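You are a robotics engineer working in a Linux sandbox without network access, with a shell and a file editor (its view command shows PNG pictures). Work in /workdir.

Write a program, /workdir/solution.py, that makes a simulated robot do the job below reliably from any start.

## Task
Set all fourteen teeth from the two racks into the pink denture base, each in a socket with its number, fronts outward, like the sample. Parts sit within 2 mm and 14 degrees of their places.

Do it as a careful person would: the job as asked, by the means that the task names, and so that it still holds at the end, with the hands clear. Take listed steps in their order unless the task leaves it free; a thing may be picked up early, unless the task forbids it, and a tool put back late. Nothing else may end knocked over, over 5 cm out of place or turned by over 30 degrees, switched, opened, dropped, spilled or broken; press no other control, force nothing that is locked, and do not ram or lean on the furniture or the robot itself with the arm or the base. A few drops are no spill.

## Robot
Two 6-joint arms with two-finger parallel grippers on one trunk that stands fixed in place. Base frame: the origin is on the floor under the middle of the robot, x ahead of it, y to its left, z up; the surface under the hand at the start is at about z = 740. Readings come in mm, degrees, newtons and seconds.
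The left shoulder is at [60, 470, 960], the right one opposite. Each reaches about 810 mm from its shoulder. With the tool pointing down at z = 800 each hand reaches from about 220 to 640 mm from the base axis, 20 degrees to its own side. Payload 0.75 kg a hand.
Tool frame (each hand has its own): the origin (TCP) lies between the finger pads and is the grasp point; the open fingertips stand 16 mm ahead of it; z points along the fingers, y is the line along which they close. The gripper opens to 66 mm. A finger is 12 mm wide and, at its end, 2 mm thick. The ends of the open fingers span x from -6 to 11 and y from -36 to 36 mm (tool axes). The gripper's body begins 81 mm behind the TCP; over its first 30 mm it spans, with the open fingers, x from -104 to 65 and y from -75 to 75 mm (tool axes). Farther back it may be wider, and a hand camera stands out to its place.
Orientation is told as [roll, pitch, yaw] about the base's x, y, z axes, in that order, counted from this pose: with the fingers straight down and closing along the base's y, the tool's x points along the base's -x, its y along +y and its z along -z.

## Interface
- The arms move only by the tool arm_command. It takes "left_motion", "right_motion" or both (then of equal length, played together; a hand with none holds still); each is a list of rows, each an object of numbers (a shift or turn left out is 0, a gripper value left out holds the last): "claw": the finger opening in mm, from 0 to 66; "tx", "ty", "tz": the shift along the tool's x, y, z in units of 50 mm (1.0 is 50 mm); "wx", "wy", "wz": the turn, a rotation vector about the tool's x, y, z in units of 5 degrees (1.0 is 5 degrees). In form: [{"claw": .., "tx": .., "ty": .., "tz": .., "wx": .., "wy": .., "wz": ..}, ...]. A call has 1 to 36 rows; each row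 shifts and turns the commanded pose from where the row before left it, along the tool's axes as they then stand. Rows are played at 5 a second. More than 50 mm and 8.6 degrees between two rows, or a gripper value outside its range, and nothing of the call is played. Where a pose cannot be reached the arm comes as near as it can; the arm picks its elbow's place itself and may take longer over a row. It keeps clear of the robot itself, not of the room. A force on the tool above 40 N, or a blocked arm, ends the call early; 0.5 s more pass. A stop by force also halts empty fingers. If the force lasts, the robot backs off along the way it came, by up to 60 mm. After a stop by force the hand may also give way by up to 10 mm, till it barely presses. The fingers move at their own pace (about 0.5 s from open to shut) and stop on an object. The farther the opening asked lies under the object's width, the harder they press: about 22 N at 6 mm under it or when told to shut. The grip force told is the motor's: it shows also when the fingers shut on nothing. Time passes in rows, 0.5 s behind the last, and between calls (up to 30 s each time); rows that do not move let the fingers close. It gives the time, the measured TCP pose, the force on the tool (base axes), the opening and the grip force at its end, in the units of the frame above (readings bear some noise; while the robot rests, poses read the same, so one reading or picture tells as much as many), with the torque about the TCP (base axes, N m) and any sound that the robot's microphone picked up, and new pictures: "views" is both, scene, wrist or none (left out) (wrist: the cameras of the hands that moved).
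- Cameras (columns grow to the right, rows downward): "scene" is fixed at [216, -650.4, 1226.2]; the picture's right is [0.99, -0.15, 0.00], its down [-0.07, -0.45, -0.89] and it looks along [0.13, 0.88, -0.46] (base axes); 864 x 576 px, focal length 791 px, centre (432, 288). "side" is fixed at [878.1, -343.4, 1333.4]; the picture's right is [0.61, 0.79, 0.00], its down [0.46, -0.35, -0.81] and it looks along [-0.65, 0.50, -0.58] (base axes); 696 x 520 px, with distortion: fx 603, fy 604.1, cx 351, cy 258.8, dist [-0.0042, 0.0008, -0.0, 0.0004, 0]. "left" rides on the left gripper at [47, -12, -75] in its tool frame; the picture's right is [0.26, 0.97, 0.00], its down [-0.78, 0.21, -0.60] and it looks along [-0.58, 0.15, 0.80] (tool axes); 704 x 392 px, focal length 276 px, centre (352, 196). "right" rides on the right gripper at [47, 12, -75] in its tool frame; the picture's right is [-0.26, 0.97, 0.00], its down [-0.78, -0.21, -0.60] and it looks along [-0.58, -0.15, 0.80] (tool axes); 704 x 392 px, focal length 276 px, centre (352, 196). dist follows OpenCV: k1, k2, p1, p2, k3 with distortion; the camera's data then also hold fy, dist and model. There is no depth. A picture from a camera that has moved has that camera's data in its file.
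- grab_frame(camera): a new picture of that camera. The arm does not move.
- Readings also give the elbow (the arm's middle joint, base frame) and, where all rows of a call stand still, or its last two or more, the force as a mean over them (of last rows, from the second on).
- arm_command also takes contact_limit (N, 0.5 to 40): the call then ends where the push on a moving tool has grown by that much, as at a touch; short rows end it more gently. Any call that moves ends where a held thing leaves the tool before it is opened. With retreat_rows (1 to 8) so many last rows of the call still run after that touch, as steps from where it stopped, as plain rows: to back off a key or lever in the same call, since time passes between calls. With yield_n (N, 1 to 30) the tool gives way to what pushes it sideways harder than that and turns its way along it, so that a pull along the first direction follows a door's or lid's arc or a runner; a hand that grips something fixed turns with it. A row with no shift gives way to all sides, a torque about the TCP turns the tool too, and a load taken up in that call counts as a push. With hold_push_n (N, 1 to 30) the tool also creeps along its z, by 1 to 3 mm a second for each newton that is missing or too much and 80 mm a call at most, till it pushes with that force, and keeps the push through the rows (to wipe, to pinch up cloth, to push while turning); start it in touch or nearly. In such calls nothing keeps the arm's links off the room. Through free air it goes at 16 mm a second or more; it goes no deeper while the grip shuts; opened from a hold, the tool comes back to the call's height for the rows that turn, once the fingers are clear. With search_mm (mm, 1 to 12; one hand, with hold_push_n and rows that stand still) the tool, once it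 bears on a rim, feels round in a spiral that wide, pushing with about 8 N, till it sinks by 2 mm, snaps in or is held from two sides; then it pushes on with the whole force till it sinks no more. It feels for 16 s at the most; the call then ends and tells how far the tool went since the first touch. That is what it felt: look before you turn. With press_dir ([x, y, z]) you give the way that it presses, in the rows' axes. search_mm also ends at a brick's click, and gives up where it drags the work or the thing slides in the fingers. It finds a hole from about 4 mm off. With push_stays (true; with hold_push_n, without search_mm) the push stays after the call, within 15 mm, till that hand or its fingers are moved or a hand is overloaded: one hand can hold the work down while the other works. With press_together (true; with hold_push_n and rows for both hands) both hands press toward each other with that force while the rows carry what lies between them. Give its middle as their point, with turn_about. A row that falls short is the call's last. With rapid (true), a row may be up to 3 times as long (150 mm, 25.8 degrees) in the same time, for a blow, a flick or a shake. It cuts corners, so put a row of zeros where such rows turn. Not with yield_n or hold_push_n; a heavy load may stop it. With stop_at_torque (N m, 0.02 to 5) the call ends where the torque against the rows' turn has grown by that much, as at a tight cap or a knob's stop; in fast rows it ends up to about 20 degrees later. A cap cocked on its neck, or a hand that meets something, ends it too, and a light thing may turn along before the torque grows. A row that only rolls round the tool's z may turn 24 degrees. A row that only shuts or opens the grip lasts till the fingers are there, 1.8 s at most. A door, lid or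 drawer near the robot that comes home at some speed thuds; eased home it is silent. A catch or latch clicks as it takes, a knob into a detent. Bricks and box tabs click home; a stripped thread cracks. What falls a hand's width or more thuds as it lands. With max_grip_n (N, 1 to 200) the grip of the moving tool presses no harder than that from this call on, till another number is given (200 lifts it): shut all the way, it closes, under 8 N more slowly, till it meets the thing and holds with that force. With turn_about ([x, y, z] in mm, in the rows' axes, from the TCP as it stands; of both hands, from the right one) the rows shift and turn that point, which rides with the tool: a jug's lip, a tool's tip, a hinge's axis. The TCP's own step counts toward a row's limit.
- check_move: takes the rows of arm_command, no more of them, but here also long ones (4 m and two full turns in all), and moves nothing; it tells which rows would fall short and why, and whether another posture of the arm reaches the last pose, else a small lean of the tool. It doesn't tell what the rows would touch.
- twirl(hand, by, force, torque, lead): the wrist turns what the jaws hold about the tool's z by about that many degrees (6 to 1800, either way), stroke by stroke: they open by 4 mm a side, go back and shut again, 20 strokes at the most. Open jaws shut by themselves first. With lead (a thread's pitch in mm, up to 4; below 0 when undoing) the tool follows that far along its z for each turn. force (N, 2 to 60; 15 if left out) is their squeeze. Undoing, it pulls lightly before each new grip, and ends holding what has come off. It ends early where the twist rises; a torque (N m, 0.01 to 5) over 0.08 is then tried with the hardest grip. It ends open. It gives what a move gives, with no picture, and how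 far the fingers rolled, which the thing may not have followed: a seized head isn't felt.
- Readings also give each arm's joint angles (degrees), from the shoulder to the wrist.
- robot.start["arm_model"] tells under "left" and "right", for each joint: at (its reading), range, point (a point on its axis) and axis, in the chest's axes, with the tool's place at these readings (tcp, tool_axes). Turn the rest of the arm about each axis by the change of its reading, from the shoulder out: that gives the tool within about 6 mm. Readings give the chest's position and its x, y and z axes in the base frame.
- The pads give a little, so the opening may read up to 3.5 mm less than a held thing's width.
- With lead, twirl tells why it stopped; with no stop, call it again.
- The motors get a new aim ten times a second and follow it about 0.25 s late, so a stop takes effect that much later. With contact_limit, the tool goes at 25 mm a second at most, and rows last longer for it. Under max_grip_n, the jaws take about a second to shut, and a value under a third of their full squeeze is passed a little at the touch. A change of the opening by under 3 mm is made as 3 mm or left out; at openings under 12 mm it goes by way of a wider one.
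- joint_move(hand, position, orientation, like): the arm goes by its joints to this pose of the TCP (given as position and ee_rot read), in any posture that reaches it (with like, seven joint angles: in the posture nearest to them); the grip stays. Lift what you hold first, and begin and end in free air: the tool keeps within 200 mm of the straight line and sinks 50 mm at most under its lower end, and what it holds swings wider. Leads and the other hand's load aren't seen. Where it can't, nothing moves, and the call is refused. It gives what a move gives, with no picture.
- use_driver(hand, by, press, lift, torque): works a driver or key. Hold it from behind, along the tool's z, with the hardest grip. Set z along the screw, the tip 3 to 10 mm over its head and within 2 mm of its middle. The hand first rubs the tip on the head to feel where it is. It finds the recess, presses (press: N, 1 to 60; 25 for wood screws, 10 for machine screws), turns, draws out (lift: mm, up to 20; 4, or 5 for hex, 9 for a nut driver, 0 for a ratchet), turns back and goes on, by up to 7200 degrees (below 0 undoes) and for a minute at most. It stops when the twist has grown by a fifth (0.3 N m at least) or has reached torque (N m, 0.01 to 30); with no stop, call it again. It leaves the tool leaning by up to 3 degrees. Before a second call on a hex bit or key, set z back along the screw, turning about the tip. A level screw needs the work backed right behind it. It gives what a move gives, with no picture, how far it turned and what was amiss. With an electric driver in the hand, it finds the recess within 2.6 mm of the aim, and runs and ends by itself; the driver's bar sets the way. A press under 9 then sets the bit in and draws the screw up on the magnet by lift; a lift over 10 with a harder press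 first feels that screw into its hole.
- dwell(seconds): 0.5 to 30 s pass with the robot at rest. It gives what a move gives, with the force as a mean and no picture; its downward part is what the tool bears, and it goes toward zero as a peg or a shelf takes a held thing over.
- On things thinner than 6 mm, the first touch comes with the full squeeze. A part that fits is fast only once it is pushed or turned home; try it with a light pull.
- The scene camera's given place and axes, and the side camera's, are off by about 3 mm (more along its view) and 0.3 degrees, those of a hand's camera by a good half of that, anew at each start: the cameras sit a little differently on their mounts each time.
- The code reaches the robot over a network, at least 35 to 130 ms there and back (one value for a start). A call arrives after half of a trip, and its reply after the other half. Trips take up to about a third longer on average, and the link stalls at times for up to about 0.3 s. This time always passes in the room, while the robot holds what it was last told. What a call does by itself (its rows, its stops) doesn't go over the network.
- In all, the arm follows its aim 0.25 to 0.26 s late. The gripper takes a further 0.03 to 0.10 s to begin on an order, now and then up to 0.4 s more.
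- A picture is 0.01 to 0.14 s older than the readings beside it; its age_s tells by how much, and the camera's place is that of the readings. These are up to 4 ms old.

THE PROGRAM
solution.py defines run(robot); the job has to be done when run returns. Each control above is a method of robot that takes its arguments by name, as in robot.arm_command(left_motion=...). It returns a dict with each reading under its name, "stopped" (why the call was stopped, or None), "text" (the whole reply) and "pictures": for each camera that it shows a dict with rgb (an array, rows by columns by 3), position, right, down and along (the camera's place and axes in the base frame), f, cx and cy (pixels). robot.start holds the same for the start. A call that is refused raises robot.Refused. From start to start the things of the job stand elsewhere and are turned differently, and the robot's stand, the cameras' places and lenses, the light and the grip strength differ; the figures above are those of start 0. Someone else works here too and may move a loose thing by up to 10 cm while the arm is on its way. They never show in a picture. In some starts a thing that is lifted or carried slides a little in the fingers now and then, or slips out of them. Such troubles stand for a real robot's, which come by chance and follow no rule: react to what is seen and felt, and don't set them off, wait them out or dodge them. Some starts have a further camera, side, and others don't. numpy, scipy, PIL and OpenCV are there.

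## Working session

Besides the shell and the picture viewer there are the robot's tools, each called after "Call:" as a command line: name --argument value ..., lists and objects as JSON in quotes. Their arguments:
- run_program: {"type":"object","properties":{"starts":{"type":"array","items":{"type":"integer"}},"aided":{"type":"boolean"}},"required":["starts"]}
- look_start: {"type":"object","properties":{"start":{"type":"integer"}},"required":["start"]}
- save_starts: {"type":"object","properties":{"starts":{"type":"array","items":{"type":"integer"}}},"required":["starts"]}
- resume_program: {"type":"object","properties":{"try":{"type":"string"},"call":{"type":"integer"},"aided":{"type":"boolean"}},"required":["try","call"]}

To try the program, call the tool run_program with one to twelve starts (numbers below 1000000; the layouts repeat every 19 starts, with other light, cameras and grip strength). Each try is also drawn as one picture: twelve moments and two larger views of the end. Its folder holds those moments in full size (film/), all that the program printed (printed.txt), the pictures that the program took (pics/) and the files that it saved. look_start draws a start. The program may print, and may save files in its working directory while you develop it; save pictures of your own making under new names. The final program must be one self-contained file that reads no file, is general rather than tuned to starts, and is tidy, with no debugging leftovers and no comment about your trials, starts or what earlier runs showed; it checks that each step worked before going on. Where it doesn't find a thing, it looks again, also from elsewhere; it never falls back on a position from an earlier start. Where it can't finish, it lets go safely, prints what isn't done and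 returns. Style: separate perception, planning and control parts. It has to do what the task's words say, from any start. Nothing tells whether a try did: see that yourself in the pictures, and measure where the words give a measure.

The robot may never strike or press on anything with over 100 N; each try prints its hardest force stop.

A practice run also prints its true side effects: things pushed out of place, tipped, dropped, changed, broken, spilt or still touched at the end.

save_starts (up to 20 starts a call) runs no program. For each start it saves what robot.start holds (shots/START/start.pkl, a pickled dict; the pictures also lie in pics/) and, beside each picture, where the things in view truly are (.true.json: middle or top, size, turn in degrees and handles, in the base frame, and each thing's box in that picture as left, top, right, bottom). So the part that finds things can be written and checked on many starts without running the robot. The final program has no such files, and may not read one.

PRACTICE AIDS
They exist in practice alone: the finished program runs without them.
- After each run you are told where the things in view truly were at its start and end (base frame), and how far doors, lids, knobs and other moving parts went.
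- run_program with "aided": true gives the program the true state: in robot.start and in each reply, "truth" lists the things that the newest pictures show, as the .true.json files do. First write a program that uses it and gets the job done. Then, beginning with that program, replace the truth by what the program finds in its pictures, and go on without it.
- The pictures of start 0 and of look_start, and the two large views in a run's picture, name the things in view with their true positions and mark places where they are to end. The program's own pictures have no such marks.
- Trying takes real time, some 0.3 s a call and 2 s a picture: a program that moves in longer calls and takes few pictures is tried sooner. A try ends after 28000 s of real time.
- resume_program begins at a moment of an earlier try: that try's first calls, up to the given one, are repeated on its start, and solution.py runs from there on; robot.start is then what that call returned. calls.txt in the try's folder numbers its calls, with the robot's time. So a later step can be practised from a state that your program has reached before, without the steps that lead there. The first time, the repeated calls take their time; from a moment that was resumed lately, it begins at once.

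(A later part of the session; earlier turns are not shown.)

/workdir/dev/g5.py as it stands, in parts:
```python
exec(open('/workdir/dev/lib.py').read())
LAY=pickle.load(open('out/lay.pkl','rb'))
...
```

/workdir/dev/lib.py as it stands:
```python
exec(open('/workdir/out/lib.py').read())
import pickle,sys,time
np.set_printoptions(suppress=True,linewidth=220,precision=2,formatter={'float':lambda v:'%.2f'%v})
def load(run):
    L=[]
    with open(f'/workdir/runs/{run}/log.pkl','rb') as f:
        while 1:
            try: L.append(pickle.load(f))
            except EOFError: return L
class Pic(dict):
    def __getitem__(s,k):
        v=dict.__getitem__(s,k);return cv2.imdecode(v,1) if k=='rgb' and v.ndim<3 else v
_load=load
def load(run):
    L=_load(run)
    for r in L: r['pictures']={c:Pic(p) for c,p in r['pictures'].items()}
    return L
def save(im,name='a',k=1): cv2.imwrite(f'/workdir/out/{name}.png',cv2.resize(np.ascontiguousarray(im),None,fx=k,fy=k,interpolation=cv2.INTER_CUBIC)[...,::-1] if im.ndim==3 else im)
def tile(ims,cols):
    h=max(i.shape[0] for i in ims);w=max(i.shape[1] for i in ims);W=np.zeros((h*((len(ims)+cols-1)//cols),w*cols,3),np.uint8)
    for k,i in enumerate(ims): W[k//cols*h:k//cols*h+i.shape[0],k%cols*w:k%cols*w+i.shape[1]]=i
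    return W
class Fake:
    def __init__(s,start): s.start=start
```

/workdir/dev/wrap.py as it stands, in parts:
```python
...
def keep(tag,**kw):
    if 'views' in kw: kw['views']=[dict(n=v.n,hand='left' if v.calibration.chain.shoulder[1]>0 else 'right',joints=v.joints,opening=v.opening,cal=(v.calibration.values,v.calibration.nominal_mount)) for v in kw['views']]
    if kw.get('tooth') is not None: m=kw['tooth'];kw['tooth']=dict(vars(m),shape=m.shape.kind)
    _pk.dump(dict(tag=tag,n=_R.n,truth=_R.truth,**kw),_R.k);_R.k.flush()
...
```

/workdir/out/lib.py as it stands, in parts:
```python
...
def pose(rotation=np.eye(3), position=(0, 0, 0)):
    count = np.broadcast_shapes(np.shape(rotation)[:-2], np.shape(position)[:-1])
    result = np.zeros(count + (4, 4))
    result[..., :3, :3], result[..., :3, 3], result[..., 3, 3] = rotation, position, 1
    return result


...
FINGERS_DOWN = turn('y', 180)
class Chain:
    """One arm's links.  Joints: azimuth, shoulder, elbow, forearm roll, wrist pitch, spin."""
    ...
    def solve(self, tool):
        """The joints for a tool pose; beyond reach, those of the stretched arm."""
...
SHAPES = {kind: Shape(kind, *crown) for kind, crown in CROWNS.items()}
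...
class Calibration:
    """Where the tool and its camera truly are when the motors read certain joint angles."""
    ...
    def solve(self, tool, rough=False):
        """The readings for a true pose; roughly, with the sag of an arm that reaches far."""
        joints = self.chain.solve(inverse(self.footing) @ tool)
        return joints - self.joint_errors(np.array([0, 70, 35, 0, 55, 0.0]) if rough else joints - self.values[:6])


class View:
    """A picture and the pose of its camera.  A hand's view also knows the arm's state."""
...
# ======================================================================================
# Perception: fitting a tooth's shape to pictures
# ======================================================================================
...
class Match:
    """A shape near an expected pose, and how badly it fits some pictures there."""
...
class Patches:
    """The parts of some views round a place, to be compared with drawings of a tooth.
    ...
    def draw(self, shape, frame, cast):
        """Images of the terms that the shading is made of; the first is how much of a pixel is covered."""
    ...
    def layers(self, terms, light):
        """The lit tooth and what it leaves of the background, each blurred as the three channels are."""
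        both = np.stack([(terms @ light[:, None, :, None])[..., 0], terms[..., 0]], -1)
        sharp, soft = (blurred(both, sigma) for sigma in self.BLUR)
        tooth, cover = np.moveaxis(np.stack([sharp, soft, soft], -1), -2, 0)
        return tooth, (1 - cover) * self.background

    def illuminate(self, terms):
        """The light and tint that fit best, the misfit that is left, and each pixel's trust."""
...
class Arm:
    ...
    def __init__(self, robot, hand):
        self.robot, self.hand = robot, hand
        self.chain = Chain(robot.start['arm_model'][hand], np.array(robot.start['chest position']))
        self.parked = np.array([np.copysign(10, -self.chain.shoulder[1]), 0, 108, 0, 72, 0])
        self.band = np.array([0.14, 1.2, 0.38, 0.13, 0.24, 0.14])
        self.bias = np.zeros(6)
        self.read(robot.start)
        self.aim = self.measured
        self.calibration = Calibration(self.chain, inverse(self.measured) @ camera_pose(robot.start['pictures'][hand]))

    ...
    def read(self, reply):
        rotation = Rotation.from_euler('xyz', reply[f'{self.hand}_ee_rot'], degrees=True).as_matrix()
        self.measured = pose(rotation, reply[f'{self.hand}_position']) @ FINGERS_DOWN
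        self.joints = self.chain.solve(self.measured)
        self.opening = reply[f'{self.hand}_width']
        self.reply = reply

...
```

Call:
run_program --starts '[0,14,12,9]' --aided true

```text
start 0: the program ran to its end; ended at 2675 s after 1112 calls; force stops 5, the hardest at 48 N; side effects: dt l5 on the floor; cure box was pushed out of place; picture: runs/012_start0/film.png
truly, at the start (base frame, mm): pink denture base middle [324.0, 70.0, 772.0], turned -43.0 degrees; central incisor middle [329.0, -31.0, 749.0], turned 78.0 degrees; lateral incisor middle [514.0, -11.0, 748.0], turned -126.0 degrees; canine middle [606.0, 56.0, 749.0], turned 53.0 degrees; premolar middle [378.0, 210.0, 748.0], turned 68.0 degrees; premolar middle [376.0, 165.0, 748.0], turned 129.0 degrees; molar middle [492.0, 230.0, 748.0], turned -69.0 degrees; molar middle [561.0, 237.0, 748.0], turned 3.0 degrees; central incisor middle [420.0, 49.0, 749.0], turned -174.0 degrees; lateral incisor middle [461.0, -101.0, 748.0], turned 70.0 degrees; canine middle [503.0, 125.0, 749.0], turned 90.0 degrees; premolar middle [363.0, -132.0, 748.0], turned -72.0 degrees; premolar middle [472.0, 37.0, 748.0], turned -15.0 degrees; molar middle [429.0, 115.0, 748.0], turned 7.0 degrees; molar middle [472.0, -170.0, 748.0], turned -104.0 degrees; dial middle [580.0, 310.0, 788.0], turned to 0.0 degrees (shut 0.0, open 355.0)
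truly, at the end (base frame, mm): pink denture base middle [324.0, 70.0, 772.0], turned -42.0 degrees; central incisor middle [312.0, 49.0, 806.0], turned -31.0 degrees; lateral incisor middle [302.0, 62.0, 805.0], turned -75.0 degrees; canine middle [150.0, 71.0, 49.0], turned 120.0 degrees; premolar middle [529.0, 229.0, 742.0], turned -122.0 degrees; premolar middle [273.0, -384.0, 3.0], turned 29.0 degrees; molar middle [188.0, 99.0, 50.0], turned 175.0 degrees; molar middle [315.0, 100.0, 805.0], turned 52.0 degrees; central incisor middle [305.0, 55.0, 806.0], turned -54.0 degrees; lateral incisor middle [319.0, 47.0, 805.0], turned -9.0 degrees; canine middle [300.0, 70.0, 807.0], turned -88.0 degrees; premolar middle [334.0, 49.0, 805.0], turned -159.0 degrees; premolar middle [327.0, 51.0, 806.0], turned 47.0 degrees; molar middle [329.0, 93.0, 800.0], turned 155.0 degrees; molar middle [347.0, 57.0, 805.0], turned -143.0 degrees; sample denture middle [408.0, -275.0, 760.0], turned -90.0 degrees
truly, parts that move: dial turns from 0 (shut) to 355 (open) degrees: 0 at the start, 0 to 0 on the way, 0 at the end; kitchen scale tare button slides from 0 (shut) to 2 (open) mm: -0 at the start, -0 to -0 on the way, -0 at the end; curing time dial turns from 0 (shut) to 270 (open) degrees: 0.5 at the start, -0 to 0.5 on the way, 0 at the end
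#1110 t2670 seat 7 left u 0.27 [-0.2 -0.1 0.3 -1.3 1.0 -0.9] | TRUE molar d[1.3 -1.5 -0.1] yaw 52 tilt 0
Not set: ['6 left', '5 left', '4 left', '3 left', '3 right', '4 right', '5 right', '6 right', '7 right']
wall 3616 cpu 544 mem 322

start 14: the program ran to its end; ended at 1685 s after 697 calls; force stops 2, the hardest at 63 N; side effects: dt l7 on the floor; picture: runs/012_start14/film.png
truly, at the start (base frame, mm): pink denture base middle [388.0, 4.0, 772.0], turned 98.0 degrees; central incisor middle [517.0, -112.0, 749.0], turned -177.0 degrees; lateral incisor middle [347.0, 91.0, 748.0], turned 83.0 degrees; canine middle [473.0, 19.0, 749.0], turned 3.0 degrees; premolar middle [556.0, 66.0, 748.0], turned -95.0 degrees; premolar middle [549.0, -21.0, 748.0], turned -7.0 degrees; molar middle [526.0, 172.0, 748.0], turned -4.0 degrees; molar middle [537.0, 253.0, 748.0], turned 9.0 degrees; central incisor middle [497.0, 18.0, 749.0], turned -25.0 degrees; lateral incisor middle [488.0, 50.0, 748.0], turned 157.0 degrees; canine middle [476.0, -44.0, 749.0], turned -29.0 degrees; premolar middle [510.0, -167.0, 748.0], turned -168.0 degrees; premolar middle [415.0, -116.0, 748.0], turned 87.0 degrees; molar middle [379.0, -210.0, 748.0], turned 14.0 degrees; molar middle [530.0, 25.0, 748.0], turned 166.0 degrees; tooth rack middle [470.0, 190.0, 746.0], turned -90.0 degrees
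truly, at the end (base frame, mm): pink denture base middle [388.0, 4.0, 772.0], turned 98.0 degrees; central incisor middle [410.0, 11.0, 806.0], turned 110.0 degrees; lateral incisor middle [410.0, -5.0, 805.0], turned 66.0 degrees; canine middle [401.0, 23.0, 806.0], turned 150.0 degrees; premolar middle [394.0, 26.0, 805.0], turned -18.0 degrees; premolar middle [400.0, -16.0, 805.0], turned 35.0 degrees; molar middle [375.0, -25.0, 805.0], turned -168.0 degrees; molar middle [203.0, -314.0, 4.0], turned -111.0 degrees; central incisor middle [412.0, 3.0, 806.0], turned 86.0 degrees; lateral incisor middle [407.0, 18.0, 805.0], turned 131.0 degrees; canine middle [406.0, -11.0, 806.0], turned 47.0 degrees; premolar middle [394.0, -19.0, 805.0], turned 27.0 degrees; premolar middle [387.0, 27.0, 805.0], turned -11.0 degrees; molar middle [386.0, -23.0, 805.0], turned 19.0 degrees; molar middle [375.0, 29.0, 807.0], turned -2.0 degrees; sample denture middle [458.0, -325.0, 760.0], turned -90.0 degrees
truly, parts that move: dial turns from 0 (shut) to 355 (open) degrees: 0 at the start, 0 to 0 on the way, 0 at the end; kitchen scale tare button slides from 0 (shut) to 2 (open) mm: -0 at the start, -0 to -0 on the way, -0 at the end; curing time dial turns from 0 (shut) to 270 (open) degrees: 0 at the start, 0 to 0 on the way, 0 at the end
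#695 t1679 seat 6 left u 0.18 [-0.3 0.5 0.4 7.9 2.6 0.9] | TRUE molar d[-1.8 -4.3 -0.1] yaw -168 tilt 0
Not set: ['6 right', '7 right']
wall 2141 cpu 368 mem 361

start 12: the program ran to its end; ended at 5246 s after 2333 calls; force stops 55, the hardest at 53 N; side effects: mixing bowl tipped; mixing bowl was pushed out of place; picture: runs/012_start12/film.png
truly, at the start (base frame, mm): pink denture base middle [511.0, 15.0, 772.0], turned -53.0 degrees; central incisor middle [537.0, 223.0, 743.0], turned -118.0 degrees; lateral incisor middle [370.0, 118.0, 748.0], turned -27.0 degrees; canine middle [399.0, -33.0, 749.0], turned 118.0 degrees; premolar middle [606.0, -30.0, 748.0], turned 27.0 degrees; premolar middle [396.0, 284.0, 748.0], turned 82.0 degrees; molar middle [378.0, 195.0, 748.0], turned 71.0 degrees; molar middle [402.0, 21.0, 748.0], turned -30.0 degrees; central incisor middle [602.0, 105.0, 749.0], turned -25.0 degrees; lateral incisor middle [606.0, -152.0, 748.0], turned -170.0 degrees; canine middle [473.0, -157.0, 749.0], turned 68.0 degrees; premolar middle [374.0, -77.0, 748.0], turned 21.0 degrees; premolar middle [560.0, -246.0, 748.0], turned -42.0 degrees; molar middle [461.0, -221.0, 748.0], turned 19.0 degrees; molar middle [575.0, -119.0, 748.0], turned 84.0 degrees; tooth rack middle [520.0, -150.0, 746.0], turned -90.0 degrees
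truly, at the end (base frame, mm): pink denture base middle [491.0, 51.0, 772.0], turned -50.0 degrees; central incisor middle [537.0, 223.0, 743.0], turned -118.0 degrees; lateral incisor middle [569.0, -91.0, 743.0], turned -45.0 degrees; canine middle [433.0, -16.0, 743.0], turned 134.0 degrees; premolar middle [412.0, -127.0, 743.0], turned -71.0 degrees; premolar middle [463.0, 172.0, 742.0], turned 178.0 degrees; molar middle [378.0, 195.0, 748.0], turned 71.0 degrees; molar middle [402.0, 21.0, 748.0], turned -30.0 degrees; central incisor middle [559.0, 186.0, 743.0], turned 11.0 degrees; lateral incisor middle [617.0, -155.0, 743.0], turned 24.0 degrees; canine middle [407.0, -90.0, 743.0], turned -77.0 degrees; premolar middle [374.0, -77.0, 748.0], turned 21.0 degrees; premolar middle [563.0, -255.0, 742.0], turned -122.0 degrees; molar middle [461.0, -221.0, 748.0], turned 19.0 degrees; molar middle [495.0, -46.0, 745.0], turned 165.0 degrees; sample denture middle [508.0, -325.0, 760.0], turned -90.0 degrees
truly, parts that move: dial turns from 0 (shut) to 355 (open) degrees: 0 at the start, 0 to 0 on the way, 0 at the end; kitchen scale tare button slides from 0 (shut) to 2 (open) mm: -0 at the start, -0 to -0 on the way, -0 at the end
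e tool passed its limit at 43 N (the readings are from after the stop); the commanded pose is now the measured one.
Not set: ['7 left', '6 left', '5 left', '4 left', '3 left', '2 left', '1 left', '1 right', '2 right', '3 right', '4 right', '5 right', '6 right', '7 right']
wall 6943 cpu 1047 mem 391

start 9: the program ran to its end; ended at 305 s after 84 calls; force stops 1, the hardest at 40 N; side effects: none; picture: runs/012_start9/film.png
truly, at the start (base frame, mm): pink denture base middle [521.0, 32.0, 772.0], turned -176.0 degrees; central incisor middle [521.0, -89.0, 749.0], turned -68.0 degrees; canine middle [402.0, 98.0, 749.0], turned -140.0 degrees; premolar middle [344.0, 150.0, 748.0], turned 146.0 degrees; premolar middle [559.0, 356.0, 748.0], turned -22.0 degrees; molar middle [441.0, 41.0, 748.0], turned 31.0 degrees; molar middle [439.0, 233.0, 744.0], turned -147.0 degrees; central incisor middle [424.0, -120.0, 749.0], turned -142.0 degrees; lateral incisor middle [376.0, 72.0, 748.0], turned 33.0 degrees; canine middle [543.0, -295.0, 749.0], turned -64.0 degrees; premolar middle [396.0, -88.0, 748.0], turned 149.0 degrees; premolar middle [511.0, -130.0, 748.0], turned 177.0 degrees; molar middle [535.0, -204.0, 748.0], turned 179.0 degrees; molar middle [359.0, 7.0, 748.0], turned 77.0 degrees; tooth rack middle [470.0, -150.0, 746.0], turned -90.0 degrees; sample denture middle [458.0, -325.0, 760.0], turned -90.0 degrees
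truly, at the end (base frame, mm): pink denture base middle [521.0, 32.0, 772.0], turned -176.0 degrees; central incisor middle [521.0, -89.0, 749.0], turned -68.0 degrees; canine middle [402.0, 98.0, 749.0], turned -140.0 degrees; premolar middle [344.0, 150.0, 748.0], turned 146.0 degrees; premolar middle [559.0, 356.0, 748.0], turned -22.0 degrees; molar middle [441.0, 41.0, 748.0], turned 31.0 degrees; molar middle [439.0, 233.0, 744.0], turned -147.0 degrees; central incisor middle [424.0, -120.0, 749.0], turned -142.0 degrees; lateral incisor middle [376.0, 72.0, 748.0], turned 33.0 degrees; canine middle [543.0, -295.0, 749.0], turned -64.0 degrees; premolar middle [396.0, -88.0, 748.0], turned 149.0 degrees; premolar middle [511.0, -130.0, 748.0], turned 177.0 degrees; molar middle [535.0, -204.0, 748.0], turned 179.0 degrees; molar middle [359.0, 7.0, 748.0], turned 77.0 degrees; curing box door middle [777.0, 479.0, 815.0], turned to -0.0 degrees (shut 0.0, open 115.0); curing time dial middle [764.0, 369.0, 825.0], turned to 0.0 degrees (shut 0.0, open 270.0)
truly, parts that move: dial turns from 0 (shut) to 355 (open) degrees: 0 at the start, 0 to 0 on the way, 0 at the end; kitchen scale tare button slides from 0 (shut) to 2 (open) mm: -0 at the start, -0 to -0 on the way, -0 at the end; curing box door turns from 0 (shut) to 115 (open) degrees: -0 at the start, -0 to -0 on the way, -0 at the end; curing time dial turns from 0 (shut) to 270 (open) degrees: 0 at the start, 0 to 0 on the way, 0 at the end
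<run_path>.Trouble: the left arm stopped: stopped in row 9 (left hand): the force on the tool passed its limit at 40 N (the readings are from after the stop); the commanded pose is now the measured one

wall 440 cpu 93 mem 364
```

```bash
cd /workdir; tail -25 runs/012_start9/out.txt | cut -c1-250; echo; tail -n +17 runs/012_start14/out.txt | cut -c1-200 | head -190
```

```text
    job.work()
    ~~~~~~~~^^
  File "solution.py", line 2051, in work
    self.prepare()
    ~~~~~~~~~~~~^^
  File "solution.py", line 1843, in prepare
    found = [(tooth, views) for tooth, views in self.examine_spots(seen) if tilt_of(tooth.frame) < 10]
                                                ~~~~~~~~~~~~~~~~~~^^^^^^
  File "solution.py", line 1832, in examine_spots
    found.append(self.examine(place))
                 ~~~~~~~~~~~~^^^^^^^
  File "solution.py", line 1802, in examine
    self.arm.travel(joints, opening=40, look=True)
    ~~~~~~~~~~~~~~~^^^^^^^^^^^^^^^^^^^^^^^^^^^^^^^
  File "solution.py", line 1605, in travel
    self.follow(path, rapid=True, **options)
    ~~~~~~~~~~~^^^^^^^^^^^^^^^^^^^^^^^^^^^^^
  File "solution.py", line 1593, in follow
    self.play(aims + [aims[-1], self.resting_aim(path[-1])], **options)
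    ~~~~~~~~~^^^^^^^^^^^^^^^^^^^^^^^^^^^^^^^^^^^^^^^^^^^^^^^^^^^^^^^^^^
  File "solution.py", line 1581, in play
    raise Trouble(f"the {self.hand} arm stopped: {self.reply['stopped']}")
<run_path>.Trouble: the left arm stopped: stopped in row 9 (left hand): the force on the tool passed its limit at 40 N (the readings are from after the stop); the commanded pose is now the measured one

wall 440 cpu 93 mem 364

#86 t303 ----- premolar [541.2 -18.9 747.8] for 5 right right lean 34 skew 0  w 5.9
#90 t323 confirm u 0.06 [0.3 0.3 0.0 0.0 0.0 -1.1]
#93 t328 settled [0.5 0.3]
#94 t328 confirm u 0.07 [0.0 0.6 0.0 0.0 0.0 -0.0]
#96 t331 in hand u 0.04 [0.0 -0.3 0.5 -2.8 3.4 1.0] tip [0.7 0.4 0.1] w 4.4 tilt 5 | TRUE premola d[7.8 -3.0 0.3] yaw -7 tilt 3
#97 t334 in hand u 0.08 [-0.7 -0.4 0.7 -2.3 5.2 -1.1] tip [0.3 -0.1 0.0] w 4.4 tilt 43 | TRUE premola d[7.6 -2.5 -0.2] yaw 59 tilt 35
#97 t334 sight 130 [-0.4 -0.2 0.7 0.0 -0.0 -0.0]
#97 t334 put down [366.0 -152.0 740.0] yaw 30 tilt 0
#100 t341 down [364.6 -155.9 739.3] tilt 0.7
#105 t354 examined premolar [364.5 -153.2 747.7] yaw 30 tilt 0 3 u 0.05 lead 3.16 [364.4 -153.0 749.1] | TRUE premola d[8.5 -1.8 0.3] yaw 29 tilt 0
#105 t354 ----- molar [521.9 28.2 747.7] for 7 right left lean 22 skew 0  w 9.8
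#109 t367 confirm u 0.11 [0.0 0.2 0.0 0.0 0.0 0.6]
#120 t381 settled [0.7 1.1]
#121 t381 confirm u 0.05 [0.0 0.1 -0.0 0.0 0.0 0.4]
#123 t384 in hand u 0.04 [0.1 0.1 -0.2 -1.3 -2.3 -0.3] tip [-0.3 0.3 -0.0] w 8.4 tilt 2 | TRUE molar d[8.0 -3.1 -0.5] yaw 166 tilt 0
#124 t388 in hand u 0.08 [-1.1 0.4 1.8 2.3 4.7 -0.9] tip [-0.3 -0.0 1.4] w 8.4 tilt 24 | TRUE molar d[8.1 -3.0 0.7] yaw -153 tilt 21
#124 t388 sight 193 [-0.1 0.0 -0.1 -0.0 -0.0 -0.1]
#126 t392 hover 95 [0.1 0.3 0.3 -0.0 -0.0 -0.0] [0.1 1.0 14.0]
#135 t404 sunk [0.3 0.9] [-0.0 -0.6 2.3] -> [-0.7 1.0 -1.5] room 8.3 8.4
#140 t410 sunk [0.3 0.1] [0.2 -0.7 3.1] -> [-0.3 1.2 -1.7] room 8.3 8.4
#145 t417 sunk [0.2 0.0] [0.7 -0.8 3.2] -> [0.1 0.6 -1.9] room 8.3 8.4
#148 t421 sunk [0.2 0.9] [0.4 -0.9 2.3] -> [0.1 0.7 -1.1] room 8.3 8.4
#150 t423 sunk [0.3 0.7] [0.3 -1.0 2.5] -> [-0.4 0.4 -2.1] room 8.3 8.4
#152 t425 released [-0.5 0.5 -2.0]
#154 t428 sight 157 [0.0 -0.0 -0.2 0.0 -0.0 0.0]
#155 t431 sight 141 [-0.0 -0.3 -0.5 -0.0 -0.0 -0.2]
#155 t431 seat 7 right u 0.73 [0.2 0.0 0.6 -0.6 1.9 3.7] | TRUE molar d[16.0 -1.8 1.9] yaw -4 tilt 97
#155 t431 TROUBLE the tooth does not sit right in socket 7 right
Recovering: the tooth does not sit right in socket 7 right.
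#159 t442 sight 155 [0.4 -0.3 -0.1 0.1 0.0 0.1]
#160 t445 sight 154 [-0.1 0.2 -0.4 -0.0 0.0 0.0]
#161 t448 sight 111 [-0.3 0.1 -0.2 0.0 -0.0 -0.1]
#169 STOP stopped in row 12 (left hand): the force on the tool passed its limit at 63 N (the readings are from after the stop); the commanded pose is now the measured one []
#169 t468 TROUBLE the left arm stopped: stopped in row 12 (left hand): the force on the tool passed its limit at 63 N (the readings are from after the stop); the commanded pose is now the measured one
Recovering: the left arm stopped: stopped in row 12 (left hand): the force on the tool passed its limit at 63 N (the readings are from after the stop); the commanded pose is now the measured one.
#173 t478 sight 151 [0.6 0.0 -0.3 0.0 -0.0 -0.1]
#174 t481 sight 165 [-0.1 0.3 -0.1 -0.0 -0.0 0.0]
#175 t483 sight 108 [-0.2 0.2 0.2 -0.0 -0.0 -0.0]
#185 t510 examined canine [449.9 151.8 748.2] yaw 126 tilt 0 3 u 0.72 lead 1.00 [449.8 152.4 751.8] | TRUE molar d[76.1 20.2 -0.2] yaw -4 tilt 0
#188 t522 examined lateral incisor [447.2 174.3 752.5] yaw -94 tilt 113 3 u 0.55 lead 1.01 [449.3 173.1 753.1] | TRUE molar d[78.8 -2.3 -4.5] yaw -4 tilt 0
#191 t540 examined lateral incisor [451.7 232.9 751.0] yaw 117 tilt 85 3 u 0.46 lead 1.05 [449.0 233.4 753.1] | TRUE molar d[85.3 20.1 -3.0] yaw 9 tilt 0
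#192 t552 examined lateral incisor [446.5 234.0 752.2] yaw -96 tilt 97 4 u 0.50 lead 1.01 [449.0 233.5 753.2] | TRUE molar d[90.5 19.0 -4.2] yaw 9 tilt 0
#193 t568 examined lateral incisor [451.1 233.4 751.7] yaw 91 tilt 83 5 u 0.48 lead 1.01 [449.0 233.5 753.1] | TRUE molar d[85.9 19.6 -3.7] yaw 9 tilt 0
#194 t584 examined lateral incisor [451.1 233.3 752.0] yaw 89 tilt 84 6 u 0.48 lead 1.02 [448.9 233.5 753.1] | TRUE molar d[85.9 19.7 -4.0] yaw 9 tilt 0
#197 t614 examined lateral incisor [447.7 192.1 750.4] yaw -68 tilt 83 3 u 0.56 lead 1.05 [449.1 192.9 752.9] | TRUE molar d[78.3 -20.1 -2.4] yaw -4 tilt 0
#200 t630 examined lateral incisor [447.4 212.0 751.2] yaw -74 tilt 85 3 u 0.54 lead 1.05 [449.5 213.0 753.0] | TRUE molar d[78.6 -40.0 -3.2] yaw -4 tilt 0
#203 t646 examined lateral incisor [450.2 134.2 748.8] yaw 35 tilt 0 3 u 0.57 lead 1.05 [449.7 132.9 752.2] | TRUE molar d[75.8 37.8 -0.8] yaw -4 tilt 0
#206 t658 examined lateral incisor [452.7 252.1 748.0] yaw -64 tilt 0 3 u 0.74 lead 1.03 [450.5 252.6 752.2] | TRUE molar d[84.3 0.9 0.0] yaw 9 tilt 0
#225 t710 examined lateral incisor [447.1 -109.0 751.6] yaw -74 tilt 89 3 u 0.73 lead 1.03 [449.9 -108.2 753.2] | TRUE premola d[-32.1 -7.0 -3.6] yaw 87 tilt 0
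#228 t726 examined lateral incisor [448.2 -167.4 751.2] yaw -89 tilt 82 3 u 0.66 lead 1.04 [450.1 -168.2 753.3] | TRUE premola d[-33.2 51.4 -3.2] yaw 87 tilt 0
#231 t742 examined lateral incisor [451.8 -128.0 751.9] yaw 87 tilt 83 3 u 0.58 lead 1.03 [449.8 -128.3 753.2] | TRUE premola d[-36.8 12.0 -3.9] yaw 87 tilt 0
#237 t770 examined premolar [564.2 -435.8 748.7] yaw 23 tilt 0 3 u 0.60 lead 1.06 [564.3 -436.6 750.7] | TRUE premola d[-54.2 268.8 -0.7] yaw -168 tilt 0
#240 t783 examined lateral incisor [452.0 -188.3 751.3] yaw 94 tilt 83 3 u 0.55 lead 1.03 [450.0 -188.1 753.0] | TRUE premola d[58.0 21.3 -3.3] yaw -168 tilt 0
#243 t800 examined lateral incisor [448.2 -147.9 752.4] yaw -125 tilt 117 3 u 0.56 lead 1.06 [449.6 -148.3 753.0] | TRUE premola d[-33.2 31.9 -4.4] yaw 87 tilt 0
#248 t822 ----- canine [467.4 -41.2 748.8] for 3 left right lean 8 skew 0  w 6.5
#252 t833 confirm u 0.08 [-0.0 -0.2 -0.0 0.0 0.0 0.0]
#256 t839 settled [0.4 0.1]
#257 t839 confirm u 0.06 [0.2 -0.2 -0.0 0.0 0.0 -1.0]
#259 t842 in hand u 0.04 [0.0 -0.0 0.6 0.9 0.9 -5.3] tip [0.2 -0.4 0.6] w 4.8 tilt 2 | TRUE canine d[8.2 -2.9 0.2] yaw -29 tilt 1
#260 t845 in hand u 0.05 [0.0 0.0 0.0 0.0 0.0 0.0] tip [-0.0 0.0 0.0] w 4.8 tilt 17 | TRUE canine d[8.3 -2.7 0.4] yaw 51 tilt 16
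#260 t845 sight 111 [-0.3 -0.3 0.5 -0.0 -0.0 0.2]
#262 t849 hover 99 [-0.2 0.5 -0.1 0.0 0.0 -0.1] [-0.5 -1.6 13.5]
#272 t862 sunk [0.2 1.0] [0.7 0.9 4.2] -> [-0.7 -0.9 -1.6] room 10.7 4.8
#277 t868 sunk [0.3 0.4] [1.0 0.8 3.6] -> [-0.4 -0.4 -3.1] room 10.7 4.8
#279 t869 released [-0.9 -0.9 -2.9]
#281 t873 sight 124 [-0.0 0.2 0.8 -0.0 0.0 -0.4]
#282 t876 sight 74 [-0.2 -0.4 0.2 0.0 0.0 -0.1]
#282 t876 seat 3 left u 0.26 [-0.1 0.2 -0.0 0.5 3.4 0.3] | TRUE canine d[8.9 -2.5 0.9] yaw 47 tilt 0
#282 t876 ----- premolar [501.9 -165.4 747.8] for 5 left right lean 0 skew 0  w 8.2
#284 t882 confirm u 0.11 [0.0 -0.2 0.0 0.0 0.0 -0.4]
#287 t886 settled [0.4 0.5]
#288 t886 confirm u 0.10 [-0.2 -0.0 0.0 0.0 0.0 -0.4]
#290 t889 in hand u 0.15 [-0.0 -0.4 0.4 -2.0 0.7 -0.6] tip [0.2 0.0 0.4] w 6.8 tilt 2 | TRUE premola d[8.4 -1.3 0.2] yaw -168 tilt 0
#291 t893 in hand u 0.07 [-0.1 0.3 0.4 3.2 -0.3 0.1] tip [-0.1 -0.4 0.4] w 6.8 tilt 13 | TRUE premola d[7.9 -2.8 0.1] yaw -49 tilt 13
#291 t893 sight 123 [-0.1 0.3 -0.1 0.0 -0.0 -0.1]
#293 t897 hover 160 [0.4 -0.3 -0.0 -0.0 0.0 -0.0] [0.7 0.9 15.4]
#297 t903 sunk [0.3 1.1] [0.6 1.1 4.3] -> [-0.5 0.2 -3.0] room 11.4 6.8
#299 t904 released [-0.5 0.2 -2.7]
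#301 t908 sight 117 [0.4 0.1 0.3 0.0 0.0 -0.8]
#302 t911 sight 88 [-0.0 -0.6 -0.4 0.0 -0.0 0.3]
#302 t911 seat 5 left u 0.29 [0.2 0.0 -0.1 0.4 0.1 -3.1] | TRUE premola d[9.0 -1.8 -0.1] yaw 27 tilt 0
#302 t911 ----- central incisor [508.7 -109.5 748.4] for 1 right right lean 15 skew 0  w 7.1
#304 t917 confirm u 0.05 [0.1 -0.1 0.0 0.0 0.0 -0.7]
#305 t919 settled [0.5 0.2]
#306 t919 confirm u 0.06 [-0.3 -0.3 -0.0 0.0 0.0 1.6]
#308 t922 in hand u 0.05 [0.1 -0.1 0.3 1.6 2.9 1.0] tip [0.7 -0.4 0.1] w 5.6 tilt 3 | TRUE central d[8.6 -2.0 -0.1] yaw -177 tilt 1
#309 t926 in hand u 0.06 [0.1 -0.0 0.0 -0.7 0.2 -1.6] tip [0.2 -0.0 -0.0] w 5.6 tilt 18 | TRUE central d[9.8 -1.9 0.2] yaw 65 tilt 15
#309 t926 sight 149 [0.3 0.2 0.0 0.0 0.0 0.0]
#311 t931 hover 136 [-0.6 0.1 0.0 -0.0 -0.0 -0.1] [-0.1 1.0 14.5]
#316 t937 sunk [0.3 0.0] [0.2 0.3 3.2] -> [-0.6 -0.7 -3.5] room 11.1 5.6
#318 t938 released [-0.4 -0.7 -3.5]
#320 t942 sight 112 [0.2 0.1 0.4 -0.1 -0.0 -0.1]
#321 t946 sight 100 [0.5 -0.4 -0.1 -0.0 0.0 0.0]
#321 t946 seat 1 right u 0.17 [-0.0 0.4 0.3 3.3 -0.2 1.1] | TRUE central d[8.1 -1.8 0.9] yaw 110 tilt 0
#321 t946 ----- central incisor [488.6 21.0 748.4] for 1 left left lean 22 skew 15  w 7.0
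#325 t957 confirm u 0.11 [-0.0 -0.7 0.0 0.0 0.0 4.1]
#330 t963 settled [0.5 0.2]
#331 t963 confirm u 0.10 [-0.4 0.2 -0.0 0.0 0.0 -4.0]
#333 t967 in hand u 0.06 [0.2 0.3 -0.5 1.4 1.9 0.5] tip [0.6 0.0 -0.7] w 5.6 tilt 2 | TRUE central d[8.4 -3.4 0.1] yaw -24 tilt 0
#334 t971 in hand u 0.20 [-0.5 -0.0 -0.2 -1.9 0.2 -1.0] tip [-0.4 0.3 -0.2] w 5.6 tilt 24 | TRUE central d[9.1 -2.2 -1.1] yaw 109 tilt 19
#334 t971 sight 132 [-0.2 0.3 -0.1 0.0 -0.0 -0.1]
#336 t976 hover 67 [0.4 0.4 0.5 0.0 -0.0 0.0] [-0.3 -0.9 15.9]
#344 t986 sunk [0.3 0.4] [0.0 -0.5 2.8] -> [-1.0 0.6 -2.5] room 2.9 5.6
#346 t987 released [-1.4 -0.4 -1.9]
#348 t991 sight 46 [-0.1 0.4 -0.3 0.0 0.0 -0.1]
#349 t994 sight 124 [-0.1 -0.7 -0.9 -0.0 -0.0 0.0]
#349 t994 seat 1 left u 0.10 [-0.1 0.4 0.7 1.3 1.4 -0.0] | TRUE central d[6.8 5.9 0.9] yaw 110 tilt 0
#349 t994 ----- lateral incisor [337.7 93.6 748.1] for 2 left left lean 28 skew 0 rolling w 5.9
#351 t1000 confirm u 0.07 [0.0 0.2 -0.0 0.0 0.0 1.2]
#355 t1005 settled [0.6 0.0]
#356 t1005 confirm u 0.10 [0.1 -0.2 0.0 0.0 0.0 -1.3]
#358 t1008 in hand u 0.04 [0.1 0.2 -0.2 -0.6 -1.6 -1.8] tip [-0.2 0.2 -0.1] w 4.4 tilt 2 | TRUE lateral d[9.5 -2.9 -0.1] yaw 83 tilt 0
#359 t1012 in hand u 0.04 [0.2 -0.2 0.4 -16.3 -6.1 13.0] tip [-1.2 3.2 0.3] w 4.4 tilt 35 | TRUE lateral d[7.7 -1.5 -0.8] yaw 14 tilt 41
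#359 t1012 sight 123 [0.3 -0.3 0.3 0.0 0.0 0.2]
#359 t1012 put down [382.0 132.0 740.0] yaw 30 tilt 0
#362 t1019 down [380.0 133.3 740.1] tilt 0.8
#367 t1030 examined lateral incisor [381.3 134.3 748.3] yaw 34 tilt 0 3 u 0.05 lead 3.58 [381.6 133.9 749.4] | TRUE lateral d[9.7 -3.3 -0.3] yaw 33 tilt 0
#367 t1030 ----- lateral incisor [381.3 134.3 748.3] for 2 left left lean 28 skew 0 rolling w 5.9
#369 t1040 confirm u 0.04 [0.5 0.6 -0.0 0.0 0.0 -0.0]
#376 t1049 settled [0.5 0.5]
#377 t1049 confirm u 0.05 [-0.5 -0.0 0.0 0.0 0.0 1.0]
#379 t1052 in hand u 0.04 [-0.1 0.0 -0.0 -2.1 -0.8 -2.3] tip [-0.2 0.2 0.0] w 4.4 tilt 1 | TRUE lateral d[8.6 -3.5 -0.8] yaw 33 tilt 0
#379 t1052 put down [382.0 134.0 740.0] yaw 0 tilt 0
#383 t1059 down [379.6 135.8 740.4] tilt 0.6
#388 t1070 examined lateral incisor [380.9 137.1 748.3] yaw -5 tilt 0 3 u 0.05 lead 3.80 [380.8 136.4 749.3] | TRUE lateral d[9.1 -4.1 -0.3] yaw -5 tilt 0
#388 t1070 ----- lateral incisor [380.9 137.1 748.3] for 2 left left lean 28 skew 0 rolling w 5.9
#390 t1080 confirm u 0.05 [0.1 -0.2 0.0 0.0 0.0 0.1]
#392 t1083 settled [0.1 0.2]
#393 t1083 confirm u 0.05 [-0.2 -0.1 0.0 0.0 0.0 1.1]
#395 t1087 in hand u 0.02 [-0.2 0.2 -0.0 -0.3 -0.1 -0.5] tip [-0.2 0.2 0.0] w 4.4 tilt 0 | TRUE lateral d[9.6 -3.5 -0.6] yaw -5 tilt 0
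#396 t1090 in hand u 0.03 [0.2 -0.0 -0.2 -0.6 -0.8 -1.2] tip [0.1 -0.0 -0.2] w 4.4 tilt 32 | TRUE lateral d[7.6 -2.0 -0.6] yaw 12 tilt 33
#396 t1090 sight 126 [0.4 -0.2 0.2 -0.0 -0.0 -0.3]
#398 t1094 hover 74 [0.2 -0.1 0.2 0.0 -0.0 0.1] [-0.4 0.7 14.0]
#403 t1101 sunk [0.3 0.2] [0.3 -0.4 3.4] -> [-0.6 0.7 -2.3] room 2.7 4.4
#405 t1102 released [-1.1 0.8 -2.6]
#407 t1106 sight 64 [0.3 0.2 -0.0 0.0 0.0 0.1]
#408 t1109 sight 115 [-0.3 -0.5 -0.4 0.0 -0.0 -0.0]
#408 t1109 seat 2 left u 0.20 [-0.1 0.6 -0.2 5.0 -0.4 0.9] | TRUE lateral d[8.7 -2.6 -0.1] yaw 66 tilt 0
#408 t1109 ----- lateral incisor [479.7 52.5 748.1] for 2 right left lean 8 skew 0 rolling w 5.9
#410 t1114 confirm u 0.05 [-0.2 0.6 -0.0 0.0 0.0 -0.4]
#414 t1120 settled [0.4 0.0]
#415 t1120 confirm u 0.05 [-0.1 0.1 -0.0 0.0 0.0 0.3]
#417 t1123 in hand u 0.02 [-0.1 0.2 0.2 -0.3 0.6 2.1] tip [0.0 0.3 0.1] w 4.4 tilt 1 | TRUE lateral d[8.4 -3.4 -0.1] yaw 157 tilt 0
#418 t1126 in hand u 0.02 [-0.0 0.0 -0.0 -0.0 0.3 0.6] tip [0.0 0.0 -0.1] w 4.4 tilt 9 | TRUE lateral d[9.3 -2.3 -0.3] yaw 176 tilt 8
#418 t1126 sight 115 [-0.1 0.3 0.1 0.0 -0.0 -0.2]
#420 t1130 hover 105 [0.6 0.0 0.2 -0.0 -0.0 -0.0] [-0.8 0.2 15.6]
#426 t1138 sunk [0.3 1.2] [0.6 -0.5 4.4] -> [-0.1 0.6 -2.2] room 5.6 4.4
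#428 t1139 released [-0.3 0.8 -2.1]
#430 t1143 sight 96 [0.1 -0.5 -0.0 0.0 -0.0 0.1]
#431 t1146 sight 67 [0.5 -0.0 -0.4 -0.0 0.0 -0.0]
#431 t1146 seat 2 right u 0.13 [-0.1 0.3 0.1 1.0 0.3 -0.4] | TRUE lateral d[9.0 -2.5 -0.1] yaw 131 tilt 0
#431 t1146 ----- canine [464.8 21.9 748.8] for 3 right left lean 8 skew 0 rolling w 6.9
#433 t1151 confirm u 0.09 [-0.0 0.0 0.0 0.0 0.0 1.5]
#443 t1164 settled [0.4 0.2]
#444 t1164 confirm u 0.06 [-0.2 -0.2 -0.0 0.0 0.0 1.7]
#446 t1167 in hand u 0.02 [-0.0 0.4 -0.1 7.3 0.5 -1.5] tip [0.1 -1.0 -0.2] w 5.2 tilt 8 | TRUE canine d[7.8 -3.3 0.1] yaw 1 tilt 8
#447 t1172 in hand u 0.03 [0.0 -0.0 0.0 1.2 0.0 -0.9] tip [0.0 -0.3 0.0] w 5.2 tilt 12 | TRUE canine d[8.2 -1.1 0.1] yaw -176 tilt 12
#447 t1172 sight 122 [-0.0 -0.0 0.6 -0.0 -0.0 -0.2]
#449 t1176 hover 86 [-0.0 -0.1 0.4 -0.0 0.0 0.1] [-0.4 -1.8 15.5]
#456 t1185 sunk [0.3 1.1] [0.9 -0.8 4.3] -> [0.0 -0.1 -0.9] room 7.6 5.2
#466 t1198 sunk [0.2 0.6] [0.3 0.1 2.6] -> [-1.2 1.1 -2.9] room 7.6 5.2
#468 t1199 released [-1.5 1.2 -3.5]
#470 t1203 sight 70 [-0.4 0.7 -0.7 -0.0 0.0 0.3]
#471 t1206 sight 85 [-0.2 -0.6 -0.7 0.0 -0.0 -0.1]
#471 t1206 seat 3 right u 0.24 [-0.5 -0.1 0.3 1.5 5.2 -4.4] | TRUE canine d[8.8 -2.2 0.9] yaw 150 tilt 0
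#471 t1206 ----- premolar [547.3 69.3 747.8] for 4 right left lean 22 skew 15  w 8.3
#473 t1212 confirm u 0.05 [0.3 -0.0 0.0 0.0 0.0 -0.5]
#480 t1222 settled [0.4 0.0]
#481 t1222 confirm u 0.06 [-0.0 0.1 0.0 0.0 0.0 0.4]
#483 t1225 in hand u 0.05 [-0.4 0.0 0.0 -0.4 -0.3 -0.1] tip [-0.5 0.1 0.1] w 6.8 tilt 1 | TRUE premola d[8.5 -3.0 -0.3] yaw -95 tilt 0
#484 t1229 in hand u 0.05 [0.2 0.2 -0.2 3.0 -0.4 0.0] tip [0.1 -0.4 -0.2] w 6.8 tilt 22 | TRUE premola d[9.4 -1.6 -0.6] yaw 41 tilt 23
#484 t1229 sight 71 [0.1 0.1 -0.3 0.0 0.0 -0.0]
#486 t1234 hover 94 [-0.0 0.0 0.3 -0.0 0.0 0.1] [-0.5 0.5 13.6]
#493 t1243 sunk [0.1 0.2] [0.3 -0.5 3.0] -> [-0.7 0.7 -3.1] room 3.4 6.8
#495 t1244 released [-0.7 0.8 -2.5]
#497 t1248 sight 66 [-0.0 -0.4 -0.3 -0.0 -0.0 0.2]
#498 t1251 sight 81 [-0.3 0.1 -0.4 0.0 -0.0 0.1]
#498 t1251 seat 4 right u 0.16 [0.0 0.1 0.4 4.0 -0.6 -7.1] | TRUE premola d[8.7 -2.2 -0.1] yaw -18 tilt 0
#498 t1251 ----- premolar [406.7 -113.8 747.8] for 5 right right lean 28 skew 0  w 8.2
#502 t1262 confirm u 0.07 [-0.1 -0.6 -0.0 0.0 0.0 -2.6]
#510 t1272 settled [0.5 0.4]
#511 t1272 confirm u 0.07 [-0.1 0.1 -0.0 0.0 0.0 -0.5]
#513 t1275 in hand u 0.05 [0.3 -0.1 -0.2 0.2 -2.3 0.4] tip [-0.1 -0.1 0.0] w 6.8 tilt 2 | TRUE premola d[8.6 -0.9 0.3] yaw 88 tilt 0
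#514 t1280 in hand u 0.07 [-0.0 0.1 -0.1 -0.2 0.4 -0.7] tip [0.1 0.1 -0.1] w 6.8 tilt 26 | TRUE premola d[9.2 -2.6 -1.2] yaw -28 tilt 28
#514 t1280 sight 86 [0.1 -0.1 0.4 0.0 0.0 0.1]
#516 t1285 hover 53 [-0.2 0.4 -0.1 -0.0 -0.0 0.1] [-1.6 0.2 14.4]
#524 t1295 sunk [0.3 0.2] [0.1 0.4 3.4] -> [-0.9 -0.5 -2.4] room 4.5 6.8
#526 t1296 released [-1.1 -1.0 -2.3]
#528 t1300 sight 85 [0.1 -0.2 0.2 0.0 0.0 -0.2]
#529 t1303 sight 64 [0.3 -0.7 -0.9 0.0 -0.0 -0.1]
```

```bash
cd /workdir; cat > dev/kv.py <<'EOF'
exec(open('/workdir/dev/lib.py').read())
def keeps(run):
    L=load(run);st=L[0];K=[]
    with open(f'/workdir/runs/{run}/keep.pkl','rb') as f:
        while 1:
            try: K.append(pickle.load(f))
            except EOFError: break
    ch={h:Chain(st['arm_model'][h],np.array(st['chest position'])) for h in('left','right')}
    class LV:
        def __init__(s,d): s.d=d
        def __call__(s):
            d=s.d;c=Calibration(ch[d['hand']],d['cal'][1]);c.values=d['cal'][0];v=View(L[d['n']]['pictures'][d['hand']],c,d['joints'],d['opening']);v.n=d['n'];return v
    for k in K:
        k['v']=[LV(d) for d in k.get('views',[])]
        if k.get('tooth'): k['m']=Match(**dict(k['tooth'],shape=SHAPES[k['tooth']['shape']]))
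    return L,K,ch
def measured(r,h): return pose(Rotation.from_euler('xyz',r[h+'_ee_rot'],degrees=True).as_matrix(),r[h+'_position'])@FINGERS_DOWN
def crop(v,c,w=60,h=60,k=3,text=''):
    im=cv2.getRectSubPix(np.clip(v.colour*190,0,255).astype(np.uint8),(w,h),(float(c[0]),float(c[1])));im=cv2.resize(im,None,fx=k,fy=k,interpolation=cv2.INTER_CUBIC)
    cv2.putText(im,text,(2,10),0,.38,(0,255,0),1);return im
def rgb(im): return np.clip(im@np.linalg.inv(Patches.CHANNELS)*190,0,255).astype(np.uint8)
def picture(P,m,k=3,text=''):
    cast=P.cast(m.shape,m.frame,m.offsets);terms=P.draw(m.shape,m.frame,cast);light,tint,mis,_,_=P.illuminate(terms);t,r=P.layers(terms,light);D=t*tint+r;out=[]
    for i,v in enumerate(P.views):
        a=cv2.resize(rgb(P.image[i]),None,fx=k,fy=k,interpolation=cv2.INTER_CUBIC);b=cv2.resize(rgb(D[i]*P.usable[i][...,None]),None,fx=k,fy=k,interpolation=cv2.INTER_CUBIC)
        c=cv2.resize(terms[i,...,0],None,fx=k,fy=k,interpolation=cv2.INTER_CUBIC)>.5;e=c&~(cv2.erode(c.astype(np.uint8),np.ones((3,3)))>0);o=a.copy();o[e]=(0,255,255)
        out.append(np.hstack([o,b]))
    im=np.hstack(out);cv2.putText(im,text,(2,10),0,.38,(0,255,0),1);return im
EOF
cat > dev/h1.py <<'EOF'
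exec(open('/workdir/dev/kv.py').read())
for run in sys.argv[1:]:
    L=load(run);st=L[0];ch={h:Chain(st['arm_model'][h],np.array(st['chest position'])) for h in('left','right')};c=0
    for n,r in enumerate(L):
        if r.get('stopped'):
            h='left' if 'left_motion' in r['kw'] else 'right';c+=1
            if c>7: break
            print(run,n,h,r['stopped'][:20],r['stopped'][60:85],len(r['kw'][h+'_motion']),r['kw'].get('rapid'),'from',np.array(L[n-1][h+'_position']),ch[h].solve(measured(L[n-1],h)).round(),'at',np.array(r[h+'_position']),ch[h].solve(measured(r,h)).round(),np.array(r[h+'_force']))
EOF
export OMP_NUM_THREADS=1 OPENBLAS_NUM_THREADS=1; python3 dev/h1.py 012_start9 012_start14 012_start0 012_start12; ls -la runs/012_start12 runs/012_start12/film | head -30
```

```text
012_start9 84 left stopped in row 9 (le ts limit at 40 N (the rea 10 True from [554.00 380.00 823.20] [-1.00 41.00 91.00 -44.00 34.00 86.00] at [759.20 526.30 847.00] [10.00 68.00 38.00 -32.00 37.00 48.00] [13.50 2.70 -1.70]
012_start14 169 left stopped in row 12 (l its limit at 63 N (the re 16 True from [490.10 51.60 892.30] [-44.00 57.00 40.00 0.00 70.00 -107.00] at [730.50 375.90 855.90] [-12.00 64.00 42.00 22.00 41.00 -65.00] [10.60 -2.80 -0.30]
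012_start14 594 left stopped in row 15 (l its limit at 40 N (the re 16 True from [491.40 52.60 890.70] [-44.00 57.00 41.00 -0.00 69.00 -7.00] at [758.10 387.60 860.80] [-11.00 66.00 41.00 29.00 32.00 -50.00] [-2.10 0.40 3.60]
012_start0 119 left stopped in row 15 (l something outside); the c 16 True from [484.00 60.10 890.20] [-44.00 57.00 40.00 -0.00 73.00 -101.00] at [723.00 383.70 854.80] [-13.00 72.00 24.00 21.00 62.00 -56.00] [10.60 -3.70 4.20]
012_start0 263 left stopped in row 7 (le ts limit at 40 N (the rea 7 True from [718.90 490.70 851.20] [-7.00 65.00 44.00 44.00 49.00 -76.00] at [732.50 500.30 854.60] [-1.00 66.00 36.00 15.00 48.00 -32.00] [8.40 0.20 5.30]
012_start0 562 left stopped in row 3 (le ts limit at 48 N (the rea 3 None from [378.70 219.80 757.00] [-38.00 39.00 106.00 -3.00 24.00 7.00] at [378.50 219.90 757.20] [-38.00 39.00 106.00 -3.00 23.00 8.00] [-2.10 1.10 8.00]
012_start0 602 left stopped in row 3 (le ts limit at 40 N (the rea 3 None from [379.90 219.30 757.00] [-37.00 39.00 106.00 -3.00 24.00 5.00] at [379.70 219.10 757.10] [-37.00 39.00 106.00 -3.00 24.00 5.00] [-0.80 0.60 7.50]
012_start0 800 left stopped in row 3 (le ts limit at 46 N (the rea 3 None from [371.90 170.60 757.10] [-43.00 42.00 99.00 -4.00 27.00 9.00] at [371.60 170.50 757.20] [-43.00 42.00 99.00 -4.00 27.00 8.00] [-2.50 2.20 5.10]
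012_start0 821 left stopped in row 9 (le the commanded pose is now 10 True from [354.20 124.20 847.10] [-49.00 40.00 79.00 -0.00 63.00 -23.00] at [310.60 98.10 834.10] [-31.00 52.00 97.00 -83.00 74.00 -36.00] [-0.80 0.00 -0.60]
012_start0 827 left stopped in row 3 (le ts limit at 40 N (the rea 3 None from [513.90 216.40 753.80] [-41.00 58.00 76.00 49.00 47.00 72.00] at [515.60 215.80 753.80] [-42.00 58.00 76.00 50.00 47.00 71.00] [-4.70 2.90 5.40]
012_start12 651 right stopped in row 3 (ri its limit at 46 N (the re 3 None from [478.10 -150.70 757.10] [38.00 61.00 60.00 -1.00 59.00 -37.00] at [477.70 -150.70 757.30] [38.00 61.00 60.00 -1.00 59.00 -38.00] [-4.20 -3.90 3.00]
012_start12 779 right stopped in row 3 (ri its limit at 46 N (the re 4 None from [423.80 -112.20 760.40] [29.00 65.00 64.00 47.00 68.00 -124.00] at [424.90 -111.80 760.60] [29.00 65.00 63.00 48.00 69.00 -124.00] [3.50 0.70 2.10]
012_start12 811 right stopped in row 5 (ri its limit at 40 N (the re 5 None from [415.70 -115.90 771.50] [54.00 62.00 58.00 -24.00 72.00 113.00] at [420.40 -115.80 758.80] [53.00 63.00 58.00 -24.00 70.00 114.00] [0.60 3.70 5.70]
012_start12 866 right stopped in row 5 (ri its limit at 40 N (the re 5 None from [412.70 -119.10 770.90] [29.00 59.00 72.00 49.00 63.00 58.00] at [415.60 -120.80 756.30] [29.00 61.00 72.00 51.00 62.00 56.00] [1.90 1.30 1.70]
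012_start12 896 right stopped in row 5 (ri its limit at 40 N (the re 5 None from [405.30 -115.10 770.60] [54.00 62.00 58.00 -22.00 74.00 119.00] at [408.30 -114.80 758.50] [54.00 64.00 58.00 -23.00 72.00 120.00] [0.50 3.10 4.20]
012_start12 901 right stopped in row 4 (ri its limit at 40 N (the re 4 None from [415.00 -118.90 770.30] [29.00 59.00 72.00 49.00 63.00 58.00] at [417.40 -120.00 755.90] [29.00 61.00 72.00 51.00 62.00 55.00] [0.00 -0.90 3.20]
012_start12 907 right stopped in row 3 (ri its limit at 45 N (the re 4 None from [414.80 -114.40 760.80] [29.00 61.00 72.00 51.00 61.00 -123.00] at [416.30 -113.80 760.60] [29.00 61.00 71.00 51.00 62.00 -125.00] [2.80 -0.40 4.60]
runs/012_start12:
total 309036
drwxr-xr-x  4 agent agent      4096 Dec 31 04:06 .
drwxr-xr-x 23 agent agent      4096 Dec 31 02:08 ..
-rw-r--r--  1 agent agent     59174 Jan  1  1970 calls.txt
drwxr-xr-x  2 agent agent      4096 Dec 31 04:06 film
-rw-r--r--  1 agent agent   1219297 Jan  1  1970 film.png
-rw-r--r--  1 agent agent   1373404 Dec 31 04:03 keep.pkl
-rw-r--r--  1 agent agent 313499715 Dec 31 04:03 log.pkl
-rw-r--r--  1 agent agent     78456 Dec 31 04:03 out.txt
drwxr-xr-x  2 agent agent     69632 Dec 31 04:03 pics
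-rw-r--r--  1 agent agent       301 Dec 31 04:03 printed.txt
-rw-r--r--  1 agent agent    106423 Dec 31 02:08 solution.py

runs/012_start12/film:
total 2448
drwxr-xr-x 2 agent agent   4096 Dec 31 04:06 .
drwxr-xr-x 4 agent agent   4096 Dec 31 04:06 ..
-rw-r--r-- 1 agent agent 226123 Jan  1  1970 00_0s.png
-rw-r--r-- 1 agent agent 197224 Jan  1  1970 01_79s.png
-rw-r--r-- 1 agent agent 200858 Jan  1  1970 02_214s.png
-rw-r--r-- 1 agent agent 201401 Jan  1  1970 03_478s.png
-rw-r--r-- 1 agent agent 201760 Jan  1  1970 04_775s.png
-rw-r--r-- 1 agent agent 205029 Jan  1  1970 05_1368s.png
-rw-r--r-- 1 agent agent 197808 Jan  1  1970 06_1686s.png
-rw-r--r-- 1 agent agent 208263 Jan  1  1970 07_2300s.png
-rw-r--r-- 1 agent agent 206162 Jan  1  1970 08_2827s.png
-rw-r--r-- 1 agent agent 202585 Jan  1  1970 09_3856s.png
-rw-r--r-- 1 agent agent 202586 Jan  1  1970 10_4501s.png
-rw-r--r-- 1 agent agent 215637 Jan  1  1970 11_5246s.png
```

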